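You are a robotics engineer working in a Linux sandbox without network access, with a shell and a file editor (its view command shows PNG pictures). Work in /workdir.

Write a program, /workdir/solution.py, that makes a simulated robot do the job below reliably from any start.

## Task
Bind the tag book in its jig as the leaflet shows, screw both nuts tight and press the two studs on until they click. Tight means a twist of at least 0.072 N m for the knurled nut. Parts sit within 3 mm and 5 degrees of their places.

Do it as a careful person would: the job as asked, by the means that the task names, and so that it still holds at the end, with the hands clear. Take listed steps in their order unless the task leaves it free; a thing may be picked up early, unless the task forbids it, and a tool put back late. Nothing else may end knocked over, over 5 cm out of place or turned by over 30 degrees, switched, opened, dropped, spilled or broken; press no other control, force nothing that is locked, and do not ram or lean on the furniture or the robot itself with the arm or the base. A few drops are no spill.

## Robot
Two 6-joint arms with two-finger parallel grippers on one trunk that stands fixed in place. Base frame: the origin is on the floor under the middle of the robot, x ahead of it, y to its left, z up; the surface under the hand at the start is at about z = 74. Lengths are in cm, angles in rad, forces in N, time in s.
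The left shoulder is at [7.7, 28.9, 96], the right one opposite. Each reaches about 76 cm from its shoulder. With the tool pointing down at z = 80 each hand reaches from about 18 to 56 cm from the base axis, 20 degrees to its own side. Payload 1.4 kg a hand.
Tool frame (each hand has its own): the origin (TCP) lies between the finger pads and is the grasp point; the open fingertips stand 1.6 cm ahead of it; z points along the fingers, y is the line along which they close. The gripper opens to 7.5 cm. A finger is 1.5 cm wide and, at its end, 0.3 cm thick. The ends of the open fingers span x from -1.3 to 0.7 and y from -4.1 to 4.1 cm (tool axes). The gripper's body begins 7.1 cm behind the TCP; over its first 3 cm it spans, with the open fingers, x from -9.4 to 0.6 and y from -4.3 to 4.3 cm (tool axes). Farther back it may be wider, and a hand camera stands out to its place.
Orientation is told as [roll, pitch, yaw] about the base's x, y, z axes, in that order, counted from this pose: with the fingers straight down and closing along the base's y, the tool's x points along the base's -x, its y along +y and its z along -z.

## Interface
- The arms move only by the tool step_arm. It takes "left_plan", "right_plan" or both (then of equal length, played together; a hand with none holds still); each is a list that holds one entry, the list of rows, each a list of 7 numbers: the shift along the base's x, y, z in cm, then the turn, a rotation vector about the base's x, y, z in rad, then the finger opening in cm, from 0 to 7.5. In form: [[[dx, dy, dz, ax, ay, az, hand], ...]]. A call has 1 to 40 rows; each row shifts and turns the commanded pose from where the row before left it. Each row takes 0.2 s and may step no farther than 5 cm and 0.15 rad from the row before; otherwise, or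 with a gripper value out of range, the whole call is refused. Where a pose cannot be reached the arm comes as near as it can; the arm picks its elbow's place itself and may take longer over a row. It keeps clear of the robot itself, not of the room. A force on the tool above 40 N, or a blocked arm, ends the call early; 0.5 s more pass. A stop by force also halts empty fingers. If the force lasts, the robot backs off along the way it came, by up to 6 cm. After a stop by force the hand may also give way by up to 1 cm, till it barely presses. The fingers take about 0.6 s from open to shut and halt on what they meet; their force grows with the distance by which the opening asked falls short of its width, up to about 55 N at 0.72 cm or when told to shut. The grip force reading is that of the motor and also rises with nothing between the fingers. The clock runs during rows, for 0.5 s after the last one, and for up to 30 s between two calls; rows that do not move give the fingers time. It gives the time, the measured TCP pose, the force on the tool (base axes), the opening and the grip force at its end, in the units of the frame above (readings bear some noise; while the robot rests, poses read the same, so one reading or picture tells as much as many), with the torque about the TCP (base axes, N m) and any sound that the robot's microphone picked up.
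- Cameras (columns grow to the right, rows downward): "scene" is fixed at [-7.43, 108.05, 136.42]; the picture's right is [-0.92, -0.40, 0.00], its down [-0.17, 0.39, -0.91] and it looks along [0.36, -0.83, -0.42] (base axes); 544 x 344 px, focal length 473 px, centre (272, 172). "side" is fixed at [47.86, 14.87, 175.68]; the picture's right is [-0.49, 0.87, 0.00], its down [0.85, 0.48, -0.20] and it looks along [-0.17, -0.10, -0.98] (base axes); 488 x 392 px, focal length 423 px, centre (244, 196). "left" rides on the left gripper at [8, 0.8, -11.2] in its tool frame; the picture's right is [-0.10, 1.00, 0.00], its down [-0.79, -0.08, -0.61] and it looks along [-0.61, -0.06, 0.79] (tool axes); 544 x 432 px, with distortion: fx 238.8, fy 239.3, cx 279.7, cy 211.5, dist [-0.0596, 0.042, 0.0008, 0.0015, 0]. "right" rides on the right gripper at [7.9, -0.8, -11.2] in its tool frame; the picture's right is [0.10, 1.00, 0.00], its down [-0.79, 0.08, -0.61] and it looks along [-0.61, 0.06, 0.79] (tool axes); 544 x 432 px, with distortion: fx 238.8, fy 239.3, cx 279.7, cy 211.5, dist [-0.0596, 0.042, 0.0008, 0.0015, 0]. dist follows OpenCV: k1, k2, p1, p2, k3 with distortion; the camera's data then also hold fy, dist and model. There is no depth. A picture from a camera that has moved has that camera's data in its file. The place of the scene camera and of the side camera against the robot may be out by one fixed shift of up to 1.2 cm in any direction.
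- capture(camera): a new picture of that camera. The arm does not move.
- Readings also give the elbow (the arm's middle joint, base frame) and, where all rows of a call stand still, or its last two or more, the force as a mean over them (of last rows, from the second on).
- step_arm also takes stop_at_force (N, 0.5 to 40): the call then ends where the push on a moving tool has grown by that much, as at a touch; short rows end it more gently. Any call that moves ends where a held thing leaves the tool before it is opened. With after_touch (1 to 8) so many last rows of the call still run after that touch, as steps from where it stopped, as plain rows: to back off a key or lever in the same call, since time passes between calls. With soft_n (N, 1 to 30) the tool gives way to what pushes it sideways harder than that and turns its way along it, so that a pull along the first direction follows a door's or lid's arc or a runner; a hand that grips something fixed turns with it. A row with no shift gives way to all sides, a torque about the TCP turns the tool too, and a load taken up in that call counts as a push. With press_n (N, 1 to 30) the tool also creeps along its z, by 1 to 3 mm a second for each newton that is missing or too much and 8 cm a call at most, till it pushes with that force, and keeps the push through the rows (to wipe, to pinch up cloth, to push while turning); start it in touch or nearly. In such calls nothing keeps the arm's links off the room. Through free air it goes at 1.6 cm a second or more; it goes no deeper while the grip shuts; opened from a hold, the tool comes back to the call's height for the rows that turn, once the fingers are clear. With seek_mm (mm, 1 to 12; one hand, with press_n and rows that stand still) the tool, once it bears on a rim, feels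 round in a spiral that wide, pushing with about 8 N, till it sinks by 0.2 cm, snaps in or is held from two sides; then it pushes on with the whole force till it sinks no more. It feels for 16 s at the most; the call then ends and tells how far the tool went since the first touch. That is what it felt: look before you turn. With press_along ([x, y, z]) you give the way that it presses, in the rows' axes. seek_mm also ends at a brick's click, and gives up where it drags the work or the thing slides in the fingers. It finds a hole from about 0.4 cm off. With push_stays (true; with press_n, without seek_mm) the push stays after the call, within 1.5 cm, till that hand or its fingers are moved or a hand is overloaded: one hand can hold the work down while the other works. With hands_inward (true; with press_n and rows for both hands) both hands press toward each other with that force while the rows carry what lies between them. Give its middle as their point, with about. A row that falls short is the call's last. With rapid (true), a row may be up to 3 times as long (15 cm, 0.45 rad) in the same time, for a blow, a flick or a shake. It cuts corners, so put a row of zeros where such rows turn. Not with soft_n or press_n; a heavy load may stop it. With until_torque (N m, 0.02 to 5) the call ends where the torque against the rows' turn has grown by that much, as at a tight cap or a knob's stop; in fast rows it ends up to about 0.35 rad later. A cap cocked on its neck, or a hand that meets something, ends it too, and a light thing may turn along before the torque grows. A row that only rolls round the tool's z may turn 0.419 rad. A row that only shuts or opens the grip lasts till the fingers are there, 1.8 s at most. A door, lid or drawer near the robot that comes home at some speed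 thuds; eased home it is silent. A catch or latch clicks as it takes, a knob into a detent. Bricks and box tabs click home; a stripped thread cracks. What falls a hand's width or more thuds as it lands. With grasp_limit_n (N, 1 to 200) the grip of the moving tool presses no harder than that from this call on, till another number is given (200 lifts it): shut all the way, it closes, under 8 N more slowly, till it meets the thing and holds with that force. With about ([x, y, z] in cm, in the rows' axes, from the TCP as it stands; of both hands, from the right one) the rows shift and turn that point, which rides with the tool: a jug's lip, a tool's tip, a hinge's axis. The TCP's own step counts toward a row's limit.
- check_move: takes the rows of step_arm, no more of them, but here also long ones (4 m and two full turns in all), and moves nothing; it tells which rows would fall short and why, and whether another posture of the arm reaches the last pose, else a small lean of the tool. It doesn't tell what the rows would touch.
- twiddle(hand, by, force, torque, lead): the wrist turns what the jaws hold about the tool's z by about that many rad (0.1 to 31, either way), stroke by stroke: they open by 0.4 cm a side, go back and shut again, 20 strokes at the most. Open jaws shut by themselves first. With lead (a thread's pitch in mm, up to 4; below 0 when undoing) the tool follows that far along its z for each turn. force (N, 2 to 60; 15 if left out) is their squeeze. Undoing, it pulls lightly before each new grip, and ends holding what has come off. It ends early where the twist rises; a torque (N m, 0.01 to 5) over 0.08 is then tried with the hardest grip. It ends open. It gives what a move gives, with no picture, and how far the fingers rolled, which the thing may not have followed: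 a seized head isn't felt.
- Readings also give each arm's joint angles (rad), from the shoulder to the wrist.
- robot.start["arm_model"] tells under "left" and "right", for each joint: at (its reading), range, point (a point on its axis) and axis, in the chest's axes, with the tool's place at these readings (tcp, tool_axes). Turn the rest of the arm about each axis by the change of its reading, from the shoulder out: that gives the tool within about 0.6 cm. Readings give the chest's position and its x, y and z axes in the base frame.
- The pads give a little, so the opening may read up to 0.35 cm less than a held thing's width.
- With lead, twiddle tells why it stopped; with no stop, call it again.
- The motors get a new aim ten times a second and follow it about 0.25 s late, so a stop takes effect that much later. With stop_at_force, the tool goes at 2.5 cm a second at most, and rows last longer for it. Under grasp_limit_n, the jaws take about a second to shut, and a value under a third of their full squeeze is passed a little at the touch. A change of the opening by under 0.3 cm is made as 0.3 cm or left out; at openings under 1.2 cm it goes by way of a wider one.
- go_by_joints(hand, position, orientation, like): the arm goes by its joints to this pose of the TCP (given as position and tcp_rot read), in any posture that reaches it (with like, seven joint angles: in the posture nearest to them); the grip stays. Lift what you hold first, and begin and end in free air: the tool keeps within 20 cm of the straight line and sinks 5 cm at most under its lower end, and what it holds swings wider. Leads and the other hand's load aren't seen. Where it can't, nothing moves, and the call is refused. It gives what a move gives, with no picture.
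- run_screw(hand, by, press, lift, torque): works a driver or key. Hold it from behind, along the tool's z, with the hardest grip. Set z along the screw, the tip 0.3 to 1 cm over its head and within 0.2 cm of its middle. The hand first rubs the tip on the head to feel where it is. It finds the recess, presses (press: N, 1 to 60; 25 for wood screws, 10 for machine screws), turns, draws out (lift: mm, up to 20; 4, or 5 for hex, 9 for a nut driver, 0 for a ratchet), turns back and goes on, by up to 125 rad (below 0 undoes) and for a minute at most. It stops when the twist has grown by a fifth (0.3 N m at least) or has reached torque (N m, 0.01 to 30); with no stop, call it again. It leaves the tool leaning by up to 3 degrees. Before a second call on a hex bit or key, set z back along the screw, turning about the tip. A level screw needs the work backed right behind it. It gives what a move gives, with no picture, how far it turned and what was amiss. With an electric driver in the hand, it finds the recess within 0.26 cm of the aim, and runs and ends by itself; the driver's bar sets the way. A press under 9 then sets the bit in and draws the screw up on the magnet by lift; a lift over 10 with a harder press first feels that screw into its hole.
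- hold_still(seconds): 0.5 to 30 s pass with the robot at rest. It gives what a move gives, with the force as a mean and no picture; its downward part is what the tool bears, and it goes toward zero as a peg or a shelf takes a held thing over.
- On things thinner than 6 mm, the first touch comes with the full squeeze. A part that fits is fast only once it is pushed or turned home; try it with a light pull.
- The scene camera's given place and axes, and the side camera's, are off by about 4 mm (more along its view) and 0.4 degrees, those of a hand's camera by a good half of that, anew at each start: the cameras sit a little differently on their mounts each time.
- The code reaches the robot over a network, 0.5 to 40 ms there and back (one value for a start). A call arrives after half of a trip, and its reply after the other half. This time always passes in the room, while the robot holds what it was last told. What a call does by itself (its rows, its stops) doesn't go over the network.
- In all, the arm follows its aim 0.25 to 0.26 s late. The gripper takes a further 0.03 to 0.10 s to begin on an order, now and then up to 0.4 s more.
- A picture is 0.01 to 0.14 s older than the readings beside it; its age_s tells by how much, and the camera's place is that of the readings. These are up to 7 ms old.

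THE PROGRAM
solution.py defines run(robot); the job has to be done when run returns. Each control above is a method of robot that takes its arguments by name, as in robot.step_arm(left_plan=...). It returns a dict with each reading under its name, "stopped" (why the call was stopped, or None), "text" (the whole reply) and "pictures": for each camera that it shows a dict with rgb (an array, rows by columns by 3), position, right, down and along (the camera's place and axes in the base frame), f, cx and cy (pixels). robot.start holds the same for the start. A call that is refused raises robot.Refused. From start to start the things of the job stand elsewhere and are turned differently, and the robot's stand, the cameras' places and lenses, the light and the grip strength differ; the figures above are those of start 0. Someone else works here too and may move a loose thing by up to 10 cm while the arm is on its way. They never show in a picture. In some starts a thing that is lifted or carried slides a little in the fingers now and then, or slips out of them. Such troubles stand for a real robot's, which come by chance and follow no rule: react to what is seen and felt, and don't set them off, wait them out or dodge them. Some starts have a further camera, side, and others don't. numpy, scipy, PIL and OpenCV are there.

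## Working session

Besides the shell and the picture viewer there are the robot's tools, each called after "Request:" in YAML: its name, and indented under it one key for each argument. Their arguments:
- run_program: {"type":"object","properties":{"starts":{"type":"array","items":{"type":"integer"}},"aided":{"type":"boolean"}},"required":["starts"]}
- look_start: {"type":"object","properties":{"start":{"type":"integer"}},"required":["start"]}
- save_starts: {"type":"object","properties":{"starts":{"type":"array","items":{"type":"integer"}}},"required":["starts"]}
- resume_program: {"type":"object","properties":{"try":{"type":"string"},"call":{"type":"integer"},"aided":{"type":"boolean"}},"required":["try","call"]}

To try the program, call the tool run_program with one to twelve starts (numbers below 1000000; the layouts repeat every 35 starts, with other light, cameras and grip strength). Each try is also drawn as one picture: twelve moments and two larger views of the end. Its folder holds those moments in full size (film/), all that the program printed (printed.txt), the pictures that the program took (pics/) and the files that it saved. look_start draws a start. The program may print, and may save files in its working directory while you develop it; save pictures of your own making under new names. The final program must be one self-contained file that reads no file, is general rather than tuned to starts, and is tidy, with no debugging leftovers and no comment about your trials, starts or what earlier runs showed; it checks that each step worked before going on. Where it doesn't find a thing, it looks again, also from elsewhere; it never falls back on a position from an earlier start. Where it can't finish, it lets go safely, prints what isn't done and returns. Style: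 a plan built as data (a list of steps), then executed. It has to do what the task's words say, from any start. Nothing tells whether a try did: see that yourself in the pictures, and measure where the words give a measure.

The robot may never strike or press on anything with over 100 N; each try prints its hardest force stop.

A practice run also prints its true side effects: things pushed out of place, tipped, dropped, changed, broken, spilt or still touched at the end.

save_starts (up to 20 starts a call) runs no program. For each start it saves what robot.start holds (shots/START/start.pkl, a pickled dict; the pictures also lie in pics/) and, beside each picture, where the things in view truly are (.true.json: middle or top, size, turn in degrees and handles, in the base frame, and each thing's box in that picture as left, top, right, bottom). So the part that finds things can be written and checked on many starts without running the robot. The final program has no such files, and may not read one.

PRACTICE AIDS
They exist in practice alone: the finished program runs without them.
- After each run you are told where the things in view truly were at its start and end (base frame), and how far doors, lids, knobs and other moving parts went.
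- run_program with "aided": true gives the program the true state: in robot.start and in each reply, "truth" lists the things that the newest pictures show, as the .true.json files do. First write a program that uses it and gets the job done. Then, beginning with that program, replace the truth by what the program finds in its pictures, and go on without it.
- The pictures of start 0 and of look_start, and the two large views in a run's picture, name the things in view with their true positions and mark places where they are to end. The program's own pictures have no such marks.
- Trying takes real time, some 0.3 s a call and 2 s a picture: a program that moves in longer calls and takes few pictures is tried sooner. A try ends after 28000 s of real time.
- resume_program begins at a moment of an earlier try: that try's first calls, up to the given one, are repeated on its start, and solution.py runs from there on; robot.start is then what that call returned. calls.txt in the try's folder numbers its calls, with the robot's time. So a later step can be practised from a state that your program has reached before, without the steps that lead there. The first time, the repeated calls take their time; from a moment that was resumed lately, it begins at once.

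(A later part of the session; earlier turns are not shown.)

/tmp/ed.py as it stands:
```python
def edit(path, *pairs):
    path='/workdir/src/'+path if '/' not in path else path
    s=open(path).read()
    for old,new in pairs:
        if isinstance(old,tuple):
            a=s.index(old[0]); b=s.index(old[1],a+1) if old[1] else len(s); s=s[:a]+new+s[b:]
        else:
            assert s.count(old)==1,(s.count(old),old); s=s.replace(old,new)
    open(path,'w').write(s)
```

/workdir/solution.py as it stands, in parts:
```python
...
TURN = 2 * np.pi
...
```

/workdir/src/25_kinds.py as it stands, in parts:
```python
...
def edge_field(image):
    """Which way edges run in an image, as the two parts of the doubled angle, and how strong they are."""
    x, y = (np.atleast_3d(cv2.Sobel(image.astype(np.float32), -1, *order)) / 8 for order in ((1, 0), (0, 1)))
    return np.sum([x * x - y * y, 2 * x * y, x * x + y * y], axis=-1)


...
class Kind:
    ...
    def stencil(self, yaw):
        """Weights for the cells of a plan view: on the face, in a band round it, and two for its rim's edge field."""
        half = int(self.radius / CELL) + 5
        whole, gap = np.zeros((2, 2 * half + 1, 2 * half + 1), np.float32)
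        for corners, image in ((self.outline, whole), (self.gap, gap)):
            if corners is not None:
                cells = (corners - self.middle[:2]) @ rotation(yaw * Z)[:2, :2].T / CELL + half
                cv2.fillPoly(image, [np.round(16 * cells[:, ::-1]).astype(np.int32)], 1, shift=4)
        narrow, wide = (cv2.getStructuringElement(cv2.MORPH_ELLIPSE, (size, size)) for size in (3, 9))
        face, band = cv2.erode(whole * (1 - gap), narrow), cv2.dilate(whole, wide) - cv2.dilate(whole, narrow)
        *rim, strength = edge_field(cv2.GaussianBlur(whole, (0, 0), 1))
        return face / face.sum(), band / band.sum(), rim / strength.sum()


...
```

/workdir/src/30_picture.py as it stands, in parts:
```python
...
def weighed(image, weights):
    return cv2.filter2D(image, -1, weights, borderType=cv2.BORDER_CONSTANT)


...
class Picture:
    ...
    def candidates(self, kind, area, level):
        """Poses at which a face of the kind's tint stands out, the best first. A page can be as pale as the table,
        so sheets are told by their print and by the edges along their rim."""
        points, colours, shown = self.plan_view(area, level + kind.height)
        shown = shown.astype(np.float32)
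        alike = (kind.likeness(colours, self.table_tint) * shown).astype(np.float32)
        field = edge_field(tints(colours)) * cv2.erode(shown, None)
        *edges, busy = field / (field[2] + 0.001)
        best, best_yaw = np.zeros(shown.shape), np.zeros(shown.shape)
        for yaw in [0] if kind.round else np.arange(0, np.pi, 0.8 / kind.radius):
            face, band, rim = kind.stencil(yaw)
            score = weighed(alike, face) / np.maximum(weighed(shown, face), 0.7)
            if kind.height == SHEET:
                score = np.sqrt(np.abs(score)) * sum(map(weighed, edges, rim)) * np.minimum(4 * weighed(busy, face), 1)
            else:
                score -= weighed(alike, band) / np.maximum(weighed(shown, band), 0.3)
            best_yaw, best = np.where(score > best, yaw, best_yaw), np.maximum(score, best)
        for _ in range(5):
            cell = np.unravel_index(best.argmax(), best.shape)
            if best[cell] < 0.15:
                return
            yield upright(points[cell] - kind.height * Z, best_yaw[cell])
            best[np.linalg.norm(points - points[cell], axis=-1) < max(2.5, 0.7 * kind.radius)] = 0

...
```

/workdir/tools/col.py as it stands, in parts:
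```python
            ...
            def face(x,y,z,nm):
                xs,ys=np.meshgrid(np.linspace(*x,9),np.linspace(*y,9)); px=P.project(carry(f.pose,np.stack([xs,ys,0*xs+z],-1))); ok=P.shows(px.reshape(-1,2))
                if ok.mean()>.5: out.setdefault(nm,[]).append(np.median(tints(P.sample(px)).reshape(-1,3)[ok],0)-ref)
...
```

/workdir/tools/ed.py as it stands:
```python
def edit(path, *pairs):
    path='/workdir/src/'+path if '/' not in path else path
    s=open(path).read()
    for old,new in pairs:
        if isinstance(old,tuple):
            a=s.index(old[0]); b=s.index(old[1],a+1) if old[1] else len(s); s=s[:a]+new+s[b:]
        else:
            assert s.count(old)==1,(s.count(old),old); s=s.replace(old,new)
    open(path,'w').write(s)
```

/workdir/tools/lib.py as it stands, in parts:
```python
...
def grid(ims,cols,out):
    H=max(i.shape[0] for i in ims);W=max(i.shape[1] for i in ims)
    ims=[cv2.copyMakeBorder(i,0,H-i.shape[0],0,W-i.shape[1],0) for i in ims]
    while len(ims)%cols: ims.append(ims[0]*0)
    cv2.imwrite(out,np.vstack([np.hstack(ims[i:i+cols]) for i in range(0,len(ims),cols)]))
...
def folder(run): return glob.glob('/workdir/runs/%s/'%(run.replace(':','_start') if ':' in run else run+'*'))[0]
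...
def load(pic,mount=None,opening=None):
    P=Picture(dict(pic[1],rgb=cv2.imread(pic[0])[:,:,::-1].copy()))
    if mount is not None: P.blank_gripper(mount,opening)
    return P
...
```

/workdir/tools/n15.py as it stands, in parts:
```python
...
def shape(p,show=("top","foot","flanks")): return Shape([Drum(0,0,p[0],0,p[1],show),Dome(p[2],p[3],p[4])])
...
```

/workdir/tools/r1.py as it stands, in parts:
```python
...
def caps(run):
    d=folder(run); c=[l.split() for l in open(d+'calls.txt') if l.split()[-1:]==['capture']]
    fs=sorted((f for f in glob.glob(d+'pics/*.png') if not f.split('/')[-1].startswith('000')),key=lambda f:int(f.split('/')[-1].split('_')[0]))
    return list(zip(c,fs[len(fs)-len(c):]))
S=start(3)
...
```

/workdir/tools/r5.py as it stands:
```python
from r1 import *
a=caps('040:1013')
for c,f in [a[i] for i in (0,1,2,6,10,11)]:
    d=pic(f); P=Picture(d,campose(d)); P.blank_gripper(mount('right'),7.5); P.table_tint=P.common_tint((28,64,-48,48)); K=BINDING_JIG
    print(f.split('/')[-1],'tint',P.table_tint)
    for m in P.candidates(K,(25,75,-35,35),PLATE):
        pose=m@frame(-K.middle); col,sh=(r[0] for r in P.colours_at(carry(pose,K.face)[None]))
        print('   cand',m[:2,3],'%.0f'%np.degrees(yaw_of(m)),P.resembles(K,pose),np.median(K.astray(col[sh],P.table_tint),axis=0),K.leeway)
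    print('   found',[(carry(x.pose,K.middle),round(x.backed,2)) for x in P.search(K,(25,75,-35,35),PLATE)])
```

View /tmp/j.png

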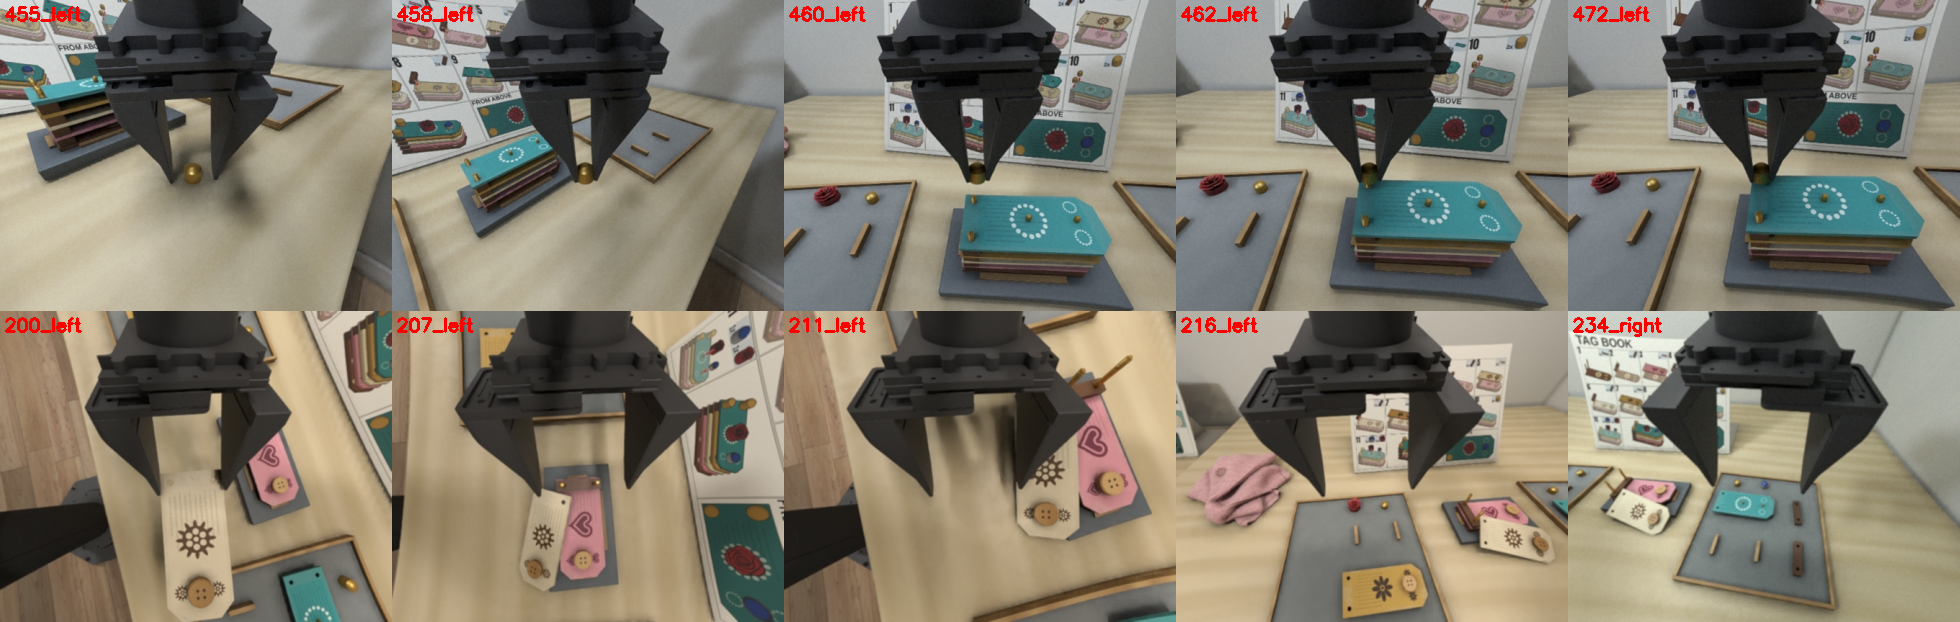

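View /workdir/runs/040_start1021/film.png

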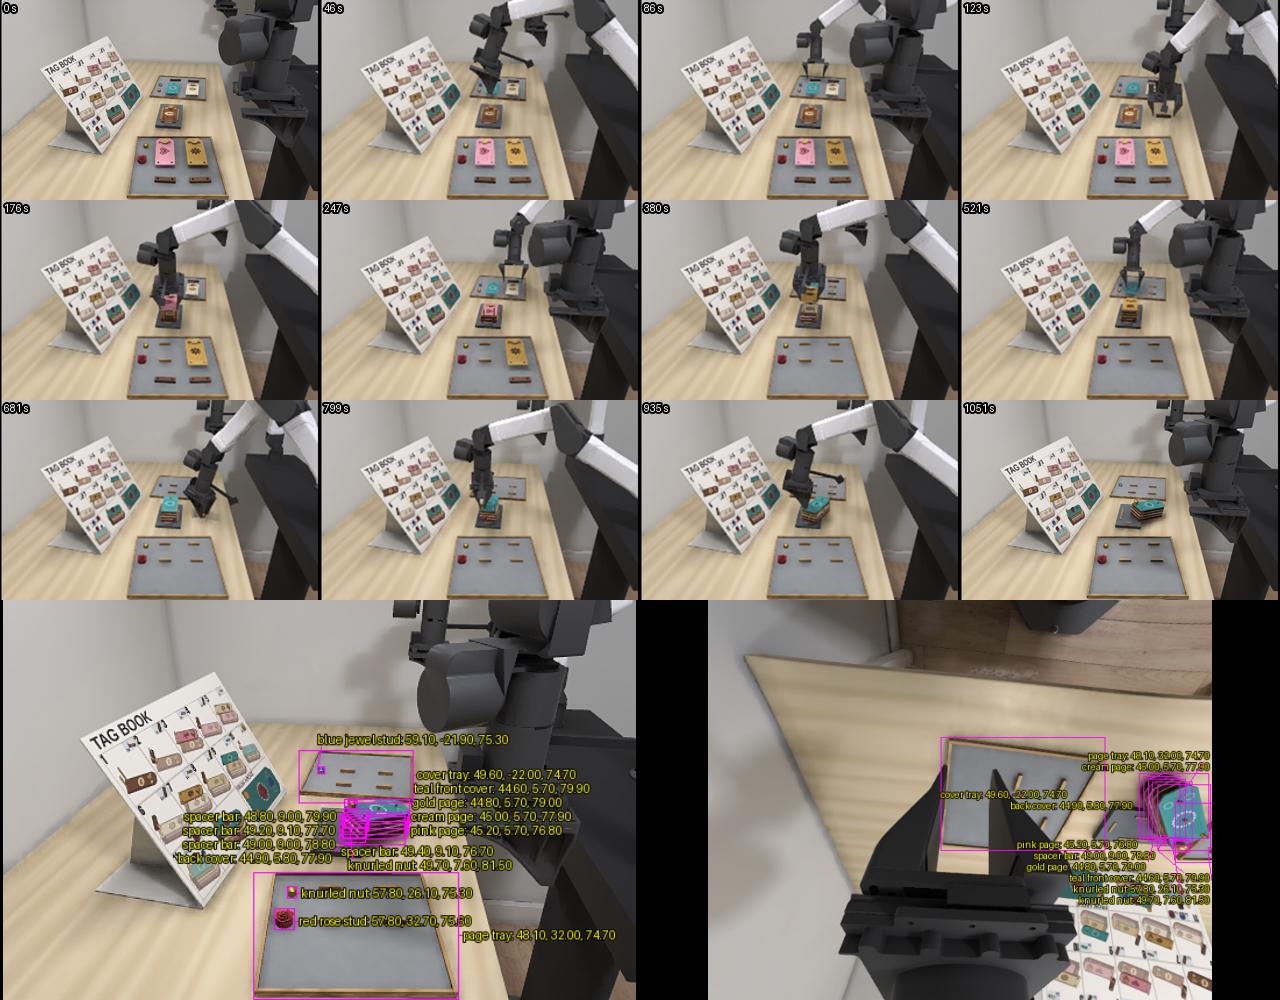

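```bash
cd /workdir/tools; python3 - <<'EOF'
from ed import edit
edit('25_kinds.py',
('''        """Weights for the cells of a plan view: on the face, in a band round it, and two for its rim's edge field."""''',
 '''        """Weights for the cells of a plan view: on the face, round it and in its gap, and for its rim's edge field."""'''),
('''        *rim, strength = edge_field(cv2.GaussianBlur(whole, (0, 0), 1))
        return face / face.sum(), band / band.sum(), rim / strength.sum()
''','''        *rim, strength = edge_field(cv2.GaussianBlur(whole, (0, 0), 1))
        return face / face.sum(), [off / off.sum() for off in (band, gap) if off.any()], rim / strength.sum()
'''))
edit('30_picture.py',
("            face, band, rim = kind.stencil(yaw)\n","            face, surroundings, rim = kind.stencil(yaw)\n"),
("                score -= weighed(alike, band) / np.maximum(weighed(shown, band), 0.3)\n",
 "                score -= np.max([weighed(alike, off) / np.maximum(weighed(shown, off), 0.3) for off in surroundings], 0)\n"))
EOF
python3 r5.py | grep -v cand & python3 - <<'EOF'
from lib import *
np.set_printoptions(precision=2)
E=[];F=[];S=[]
for d in sorted(glob.glob('/workdir/runs/03[4578]*/')):
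    L=pickle.load(open(d+'log.pkl','rb')); cur=[]
    for e in L:
        if e['kind']=='probe':
            cur.append(e)
            if e['felt']>=.14:
                free=[c['twist'] for c in cur if c['slack']>0]; small=[c for c in cur if c['slack']<0]
                if free:
                    E.append((-e['slack']/TURN,len(small),max([c['felt'] for c in small[:-4]]+[0]),np.mean(free),max(free),e['twist'],e['idle'])); S.append((d.split('_')[-1][5:-1],np.array([c['twist'] for c in small[-7:]])))
                cur=[]
E=np.array(E); print('turns past free run, steps, early felt, mean free twist, max free twist, end twist, idle'); print(len(E)); print(np.percentile(E,[0,5,25,50,75,95,100],axis=0)); print(np.sort(E[:,0])); print(np.sort(E[:,2])[-12:])
for i in np.argsort(E[:,0])[:6]: print(E[i],S[i])
EOF
wait; cd ..; grep -l until_torque exp/* old/*/* runs/*/solution.py 2>/dev/null | tail
```

```text
turns past free run, steps, early felt, mean free twist, max free twist, end twist, idle
64
[[ 0.41 13.    0.    0.05  0.07  0.2   0.09]
 [ 0.46 15.    0.    0.06  0.09  0.22  0.1 ]
 [ 0.51 16.    0.    0.07  0.1   0.25  0.11]
 [ 0.54 17.    0.01  0.08  0.11  0.27  0.12]
 [ 0.57 18.    0.02  0.09  0.13  0.28  0.14]
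 [ 0.66 21.    0.04  0.1   0.14  0.33  0.17]
 [ 0.7  22.    0.08  0.11  0.15  0.36  0.19]]
[0.41 0.45 0.45 0.46 0.46 0.48 0.48 0.48 0.48 0.48 0.49 0.51 0.51 0.51 0.51 0.51 0.51 0.51 0.51 0.51 0.51 0.51 0.51 0.52 0.53 0.53 0.53 0.54 0.54 0.54 0.54 0.54 0.54 0.54 0.54 0.54 0.56 0.56 0.56
 0.56 0.56 0.57 0.57 0.57 0.57 0.57 0.57 0.57 0.57 0.57 0.57 0.59 0.59 0.6  0.6  0.6  0.6  0.6  0.62 0.66 0.66 0.69 0.7  0.7 ]
[0.02 0.02 0.02 0.03 0.03 0.03 0.03 0.03 0.04 0.04 0.04 0.08]
[ 0.41 13.    0.    0.08  0.11  0.26  0.12] ('39', array([0.13, 0.11, 0.09, 0.13, 0.18, 0.2 , 0.26]))
[ 0.45 14.    0.01  0.07  0.1   0.25  0.11] ('205', array([0.09, 0.12, 0.11, 0.11, 0.16, 0.19, 0.25]))
[ 0.45 14.    0.    0.07  0.1   0.26  0.1 ] ('205', array([0.07, 0.05, 0.09, 0.08, 0.14, 0.15, 0.26]))
[ 0.46 15.    0.01  0.09  0.11  0.28  0.14] ('189', array([0.13, 0.11, 0.11, 0.15, 0.18, 0.25, 0.28]))
[ 0.46 15.    0.01  0.08  0.1   0.26  0.13] ('152', array([0.11, 0.11, 0.14, 0.14, 0.15, 0.22, 0.26]))
[ 0.48 15.    0.    0.08  0.11  0.24  0.1 ] ('163', array([0.06, 0.09, 0.1 , 0.1 , 0.16, 0.18, 0.24]))
005_right.png tint [ 0.059 -0.168  5.184]
   found [(array([54.192, -0.854, 77.698]), np.float64(0.96)), (array([47.957, 25.937, 74.633]), np.float64(0.54))]
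007_right.png tint [ 0.061 -0.171  5.148]
   found [(array([49.733, 22.2  , 77.456]), np.float64(0.52))]
010_right.png tint [ 0.057 -0.169  5.181]
   found [(array([53.512,  0.067, 78.001]), np.float64(0.98)), (array([59.188, 28.183, 75.083]), np.float64(0.55)), (array([50.692, 26.367, 75.928]), np.float64(0.51))]
021_right.png tint [ 0.062 -0.171  5.186]
   found [(array([ 37.506, -20.753,  75.927]), np.float64(0.64)), (array([46.813, 17.995, 76.31 ]), np.float64(0.57)), (array([ 44.41 , -18.306,  75.335]), np.float64(0.56))]
031_right.png tint [ 0.058 -0.167  5.175]
   found [(array([54.753, -0.691, 76.968]), np.float64(0.73)), (array([48.477, 26.03 , 74.755]), np.float64(0.58)), (array([ 56.686, -19.696,  74.965]), np.float64(0.5))]
038_right.png tint [ 0.059 -0.168  5.144]
   found [(array([54.26 , -1.044, 77.675]), np.float64(0.97)), (array([48.327, 26.08 , 74.289]), np.float64(0.53)), (array([ 56.828, -19.565,  75.328]), np.float64(0.5))]
exp/x13.py
old/exp_proto/x13.py
runs/021_start0/solution.py
```

```bash
cd /workdir/tools; ls ../runs/040_start1021/film; python3 - <<'EOF'
from r1 import *
d=folder('040:1021'); ims=[]
for f in sorted(glob.glob(d+'film/*.png'))[-3:]:
    im=cv2.imread(f); H,W=im.shape[:2]; print(im.shape); im=im[int(.33*H):int(.72*H),int(.41*W):int(.68*W)]; ims.append(cv2.resize(im,(600,548),interpolation=cv2.INTER_CUBIC))
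a=caps('040:1021'); a=[x for x in a if float(x[0][1])>700][:5]; print([(c[0],f.split('/')[-1]) for c,f in a])
for c,f in a[1:4]:
    im=cv2.imread(f)[::-1,::-1]; im=im[190:340,215:380] if int(c[0])<500 else im[100:400,110:440]; ims.append(cv2.resize(im,(600,548),interpolation=cv2.INTER_CUBIC))
grid(ims,3,'/tmp/j.png')
EOF
grep -n -B3 -A6 until_torque ../exp/x13.py | head -50; tail -n 40 ../runs/021_start0/printed.txt | cut -c1-200
```

```text
00_0s.png
01_46s.png
02_86s.png
03_123s.png
04_176s.png
05_247s.png
06_380s.png
07_521s.png
08_681s.png
09_799s.png
10_935s.png
11_1051s.png
(400, 640, 3)
(400, 640, 3)
(400, 640, 3)
[('411', '460_left.png'), ('413', '462_left.png'), ('422', '472_left.png'), ('530', '585_left.png'), ('532', '587_left.png')]
5-    c=carry(C,[-POST_X,0,0]); z=top-.8
6-    for k in range(6):
7-        A.relax(); A.send([],grip=2.6,still=3); arc(A,at(z,y),c,rad(25)-y,step=.14); y=rad(25); A.settle(at(z,y),.08,.1,3); A.send([],grip=0,still=5,grasp_limit_n=35)
8:        try: lag=arc(A,at(z,y),c,rad(-100),push=1.5,step=.1,until_torque=.06); why=''
9-        except Interrupted as e: why=str(e)[21:]
10-        y=yaw_of(A.pose@held); print(k,round(np.degrees(y)),now(),A.reply['left_ft_torque'][2],A.reply['left_grasp_force'],why,said(A),tell(robot,E))
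11-    A.relax(); A.send([],grip=4,still=3); rise(A,88); state(A=A,E=E,B=B,F=F,J=J,JB=JB,C=C)
12-    held=pickround(A,E,ROSE,frame([53.72,32.02,74.58]),rad(0),rad(-30),.2,.9,opening=5,limit=200); own=inverse(held); y0=rad(-25)
13-    def at(z): return frame(carry(C,[0,MIDDLE_PIN,z]),rotation(y0*Z))@own
14-    now=lambda:((carry(inverse(C),(A.pose@held)[:3,3])-[0,MIDDLE_PIN,PIN_TOP])*10).round(1)
0 -75 [-1.   2.4 -9.3] 0.07 31.6   [([45.0, 11.4, 81.0], 98.0, 0), ([46.9, 6.1, 78.3], -90.0, 0)]
1 -75 [ -1.    2.2 -10. ] 0.1 32.9   [([45.0, 11.5, 81.0], -1.0, 1), ([46.9, 6.1, 78.4], -90.0, 1)]
2 -74 [ 0.   1.7 -8.5] 0.16 32.9   [([45.1, 11.4, 80.9], -96.0, 0), ([47.0, 6.1, 78.3], -91.0, 0)]
3 -10 [-0.7 -1.7 -8.4] -0.16 32.4  stopped in row 11 (left hand): the torque grew by the amount asked; the commanded pose is now the measured one  [([45.1, 11.3, 80.9], -107.0, 0), ([47.0, 6.0, 78.2],
4 -74 [ 0.7  0.9 -8.6] 0.14 30.2   [([45.2, 11.3, 80.9], -109.0, 0), ([47.0, 6.0, 78.2], -91.0, 0)]
5 -74 [ 0.6  0.4 -9.1] 0.1 30.4   [([45.2, 11.3, 80.9], -111.0, 0), ([47.0, 6.0, 78.2], -91.0, 0)]
 at grasp [-0.9  0.1  0.4  3.4  1.2 -4.8] 0.68 [53.69 31.99 74.56]
 held [-0.  -0.1  0.   0.   0.  -0. ] 0.83 2.78 54.9
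peck [-0.2 -0.4 -0.7] 0.88 0.82 
peck [ 0.8 -0.7  1.1] 0.91 0.84 
peck [-0.4  0.1 -1.7] 0.88 0.88 
3 [-1.8  0.8 -5.1] [-1.0, 0.3, 2.6] 
5 [-1.8  1.2 -5.8] [-2.4, 2.5, 5.4] 
8 [-2.7  1.5 -6.4] [-2.5, 2.8, 8.1] 
11 [-3.6  2.  -7.1] [1.2, 0.5, 9.5] 
14 [-5.   2.6 -7.7] [-0.8, 1.4, 13.2] 
17 [-5.6  2.5 -9.3] [-1.2, 1.7, 13.5] heard: snap
20 [-6.3  2.9 -9.8] [2.5, -0.9, 15.2] 
24 [ -8.8   4.1 -12.1] [1.0, 0.6, 18.6] 
```

View /tmp/j.png

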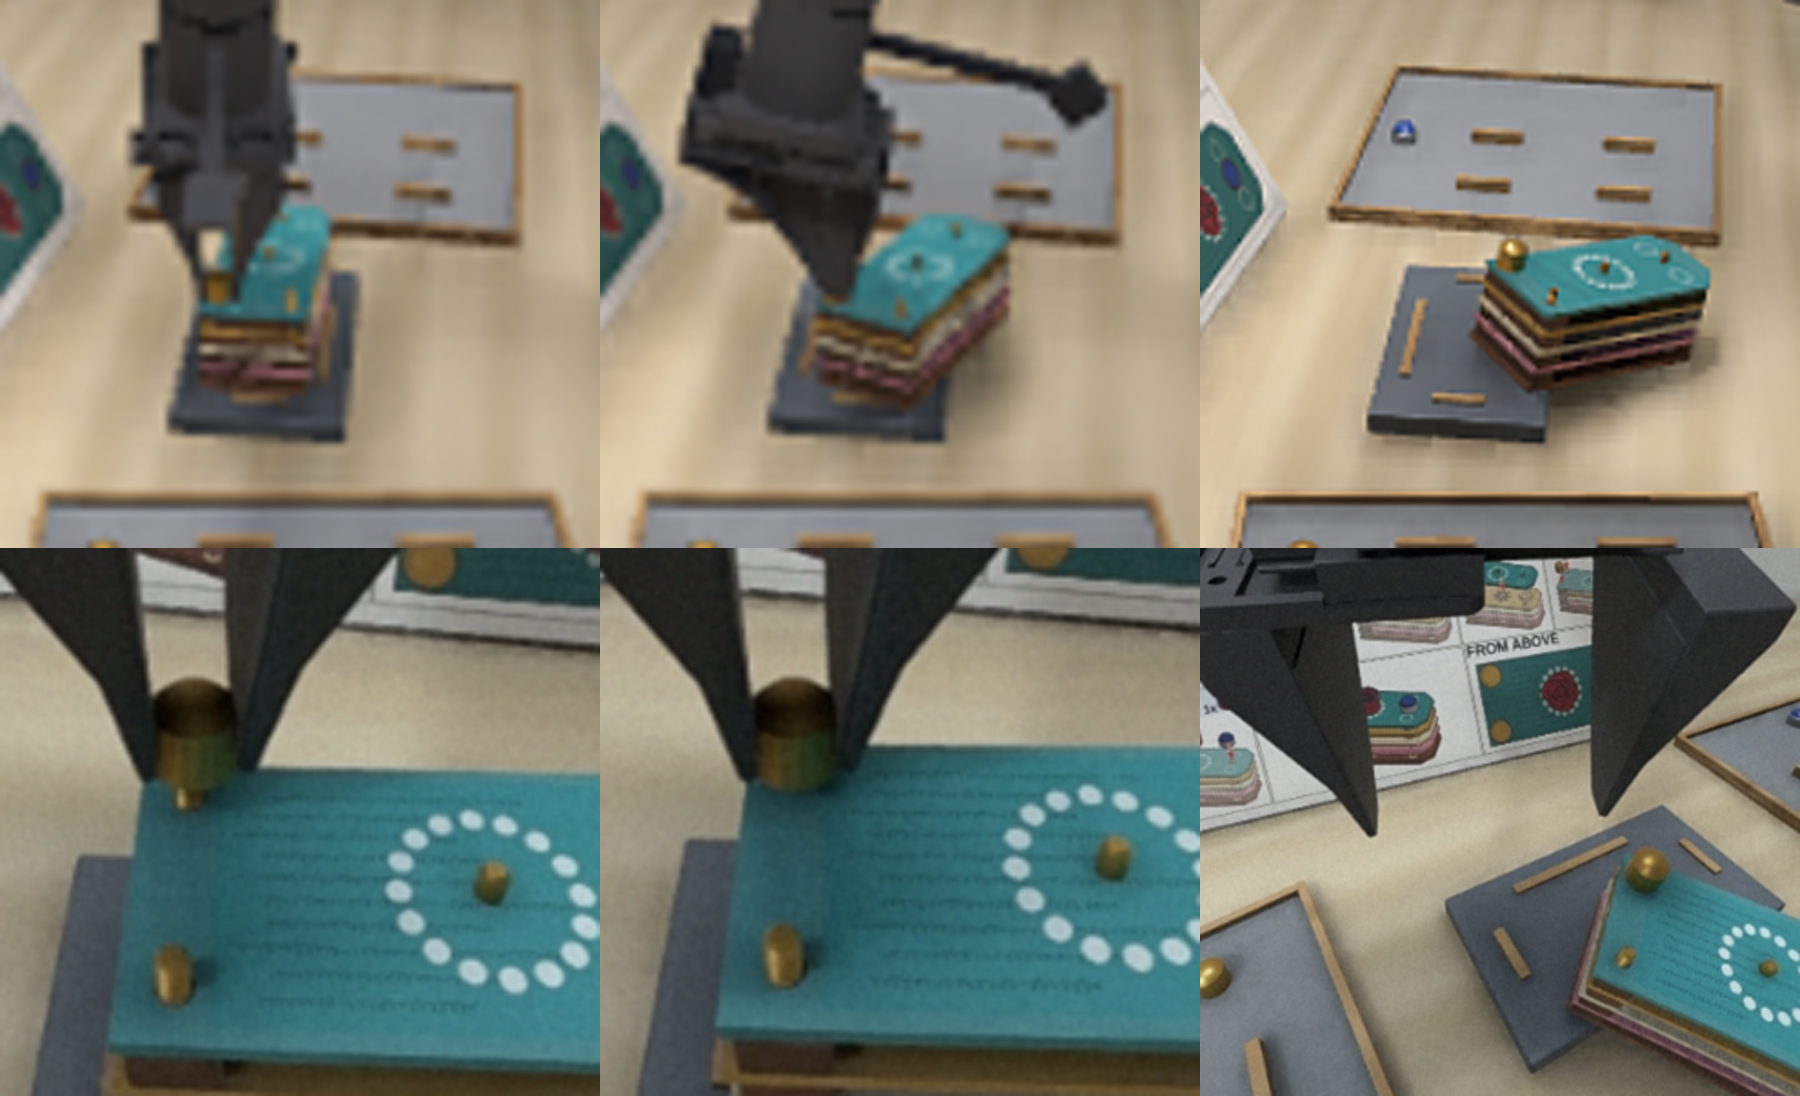

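```bash
cd /workdir/tools; python3 - <<'EOF'
from lib import *
np.set_printoptions(precision=2)
A=[];M=[]
for d in sorted(glob.glob('/workdir/runs/03[3-8]*/')):
    try: L=pickle.load(open(d+'log.pkl','rb'))
    except Exception: continue
    step=None
    for e in L:
        if e['kind']=='step': step=e['index']
        if e['kind']=='probe':
            M.append((step,e['slack']>0,*e['miss'][:3]))
            for t in e.get('truth') or []:
                if t[0]=='back cover': A.append((d.split('/')[-2],step,round(e['slack'],1),e['felt']>=.14,t[1][2],t[2],t[3] or 0,e['miss'][:3]))
for name,sel in (('free',lambda a:a[2]>0),('steadied',lambda a:a[2]<=0 and not a[3]),('tight',lambda a:a[3])):
  for st in (9,10):
    B=np.array([(a[4],a[5],a[6]) for a in A if sel(a) and a[1]==st])
    if len(B): print(name,st,len(B),'z',np.percentile(B[:,0],[50,90,100]),'yaw',np.percentile(B[:,1],[0,50,100]),'tilt',np.bincount(B[:,2].round().astype(int)))
for a in A:
    if a[6]>=3: print(a)
M=np.array(M)
for st in (9,10):
  for fr in (1,0): B=M[(M[:,0]==st)&(M[:,1]==fr)][:,2:]; print(st,'free' if fr else 'steadied','miss mean',B.mean(0),'sd',B.std(0),'min',B.min(0),'max',B.max(0))
EOF
grep -n "force = \|force=" ../old/*/60_job.py ../old/*/6*.py 2>/dev/null | sort -u | cut -c1-190 | head -20
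```

```text
free 9 36 z [78.2 78.3 78.3] yaw [-91. -90. -89.] tilt [32  4]
free 10 35 z [78.2 78.3 78.3] yaw [-91. -90. -89.] tilt [32  3]
steadied 9 46 z [78.2 78.3 78.3] yaw [-90. -90. -88.] tilt [38  8]
steadied 10 39 z [78.2 78.2 78.2] yaw [-91. -90. -89.] tilt [39]
tight 9 33 z [78.2 78.4 78.4] yaw [-90. -90. -89.] tilt [22  7  4]
tight 10 33 z [78.2 78.2 78.2] yaw [-91. -90. -90.] tilt [33]
9 free miss mean [-0.01  0.03 -0.19] sd [0.06 0.09 0.1 ] min [-0.26 -0.35 -0.51] max [0.54 0.27 0.29]
9 steadied miss mean [-0.36 -0.24 -0.15] sd [0.11 0.1  0.11] min [-0.66 -0.47 -0.48] max [0.09 0.1  0.14]
10 free miss mean [ 0.04  0.05 -0.11] sd [0.08 0.08 0.09] min [-0.17 -0.27 -0.41] max [0.35 0.31 0.12]
10 steadied miss mean [ 0.08 -0.06 -0.06] sd [0.07 0.08 0.1 ] min [-0.12 -0.27 -0.34] max [0.45 0.18 0.16]
../old/src033/60_job.py:350:            force = -3 * Z if slack > 0 else steadying
../old/src033/60_job.py:351:            tool, yaw, slack = hand.turn(tool, centre, -step, force=force), yaw - step, slack - step
../old/src033/60_job.py:354:        hand.turn(tool, centre, 0.06, force=steadying)
../old/src034/60_job.py:361:            force = -3 * Z if slack > 0 else steadying
../old/src034/60_job.py:362:            tool, yaw, slack = hand.turn(tool, centre, -step, force=force), yaw - step, slack - step
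../old/src034/60_job.py:366:        hand.turn(tool, centre, 0.06, force=steadying)
../old/src035/60_job.py:363:            force = -3 * Z if slack > 0 else steadying
../old/src035/60_job.py:364:            tool, yaw, slack = hand.turn(tool, centre, -step, force=force), yaw - step, slack - step
../old/src035/60_job.py:368:        hand.turn(tool, centre, 0.06, force=steadying)
../old/src037/60_job.py:367:            force = -3 * Z if slack > 0 else steadying
../old/src037/60_job.py:368:            tool, yaw, slack = hand.turn(tool, centre, -step, force=force), yaw - step, slack - step
../old/src037/60_job.py:372:        hand.turn(tool, centre, 0.06, force=steadying)
../old/src039/60_job.py:384:            force = -3 * Z if slack > 0 else steadying
../old/src039/60_job.py:385:            tool, yaw, slack = hand.turn(tool, centre, -step, force=force), yaw - step, slack - step
../old/src039/60_job.py:389:        hand.turn(tool, centre, 0.06, force=steadying)
../old/src040/60_job.py:393:            force = -3 * Z if slack > 0 else steadying
../old/src040/60_job.py:394:            tool, yaw, slack = hand.turn(tool, centre, -step, force=force), yaw - step, slack - step
../old/src040/60_job.py:398:        hand.turn(tool, centre, 0.06, force=steadying)
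```

```bash
cd /workdir; ls; ls src tools old | head -100; wc -l src/*
```

```text
__pycache__
build.sh
exp
final.sh
old
pics
runs
shots
solution.py
src
start0
tools
v
old:
exp_proto
solution039.py
solution040.py
src023
src024
src029
src033
src034
src035
src037
src039
src040
src_proto

src:
00_head.py
10_geometry.py
20_shapes.py
25_kinds.py
30_picture.py
40_arm.py
45_grasps.py
50_hand.py
60_job.py

tools:
a1.py
a2.py
a3.py
a4.py
b1.py
b2.py
b3.py
b4.py
bundle.py
c1.py
col.py
col2.py
d1.py
d2.py
d3.py
d4.py
d5.py
d6.py
d7.py
d8.py
e1.pkl
e1.py
e2.py
ed.py
ev.py
f1.py
f2.py
f3.pkl
f3.py
g0.py
g1.pkl
g1.py
g2.pkl
g2.py
j1.py
k1.py
k2.py
k3.py
k4.py
kin.py
lib.py
ls.py
m1.py
m2.pkl
m2.py
m3.py
mock.py
mont.py
n1.py
n10.py
n11.py
n12.py
n13.py
n14.py
n15.py
n16.py
n17.py
n18.py
n19.py
n2.py
n20.py
n21.py
n22.py
n23.py
n24.py
n25.py
n26.py
n27.py
n28.py
n29.py
n3.py
n30.py
n31.py
   14 src/00_head.py
   77 src/10_geometry.py
  172 src/20_shapes.py
   82 src/25_kinds.py
  240 src/30_picture.py
  246 src/40_arm.py
   43 src/45_grasps.py
  288 src/50_hand.py
  503 src/60_job.py
 1665 total
```

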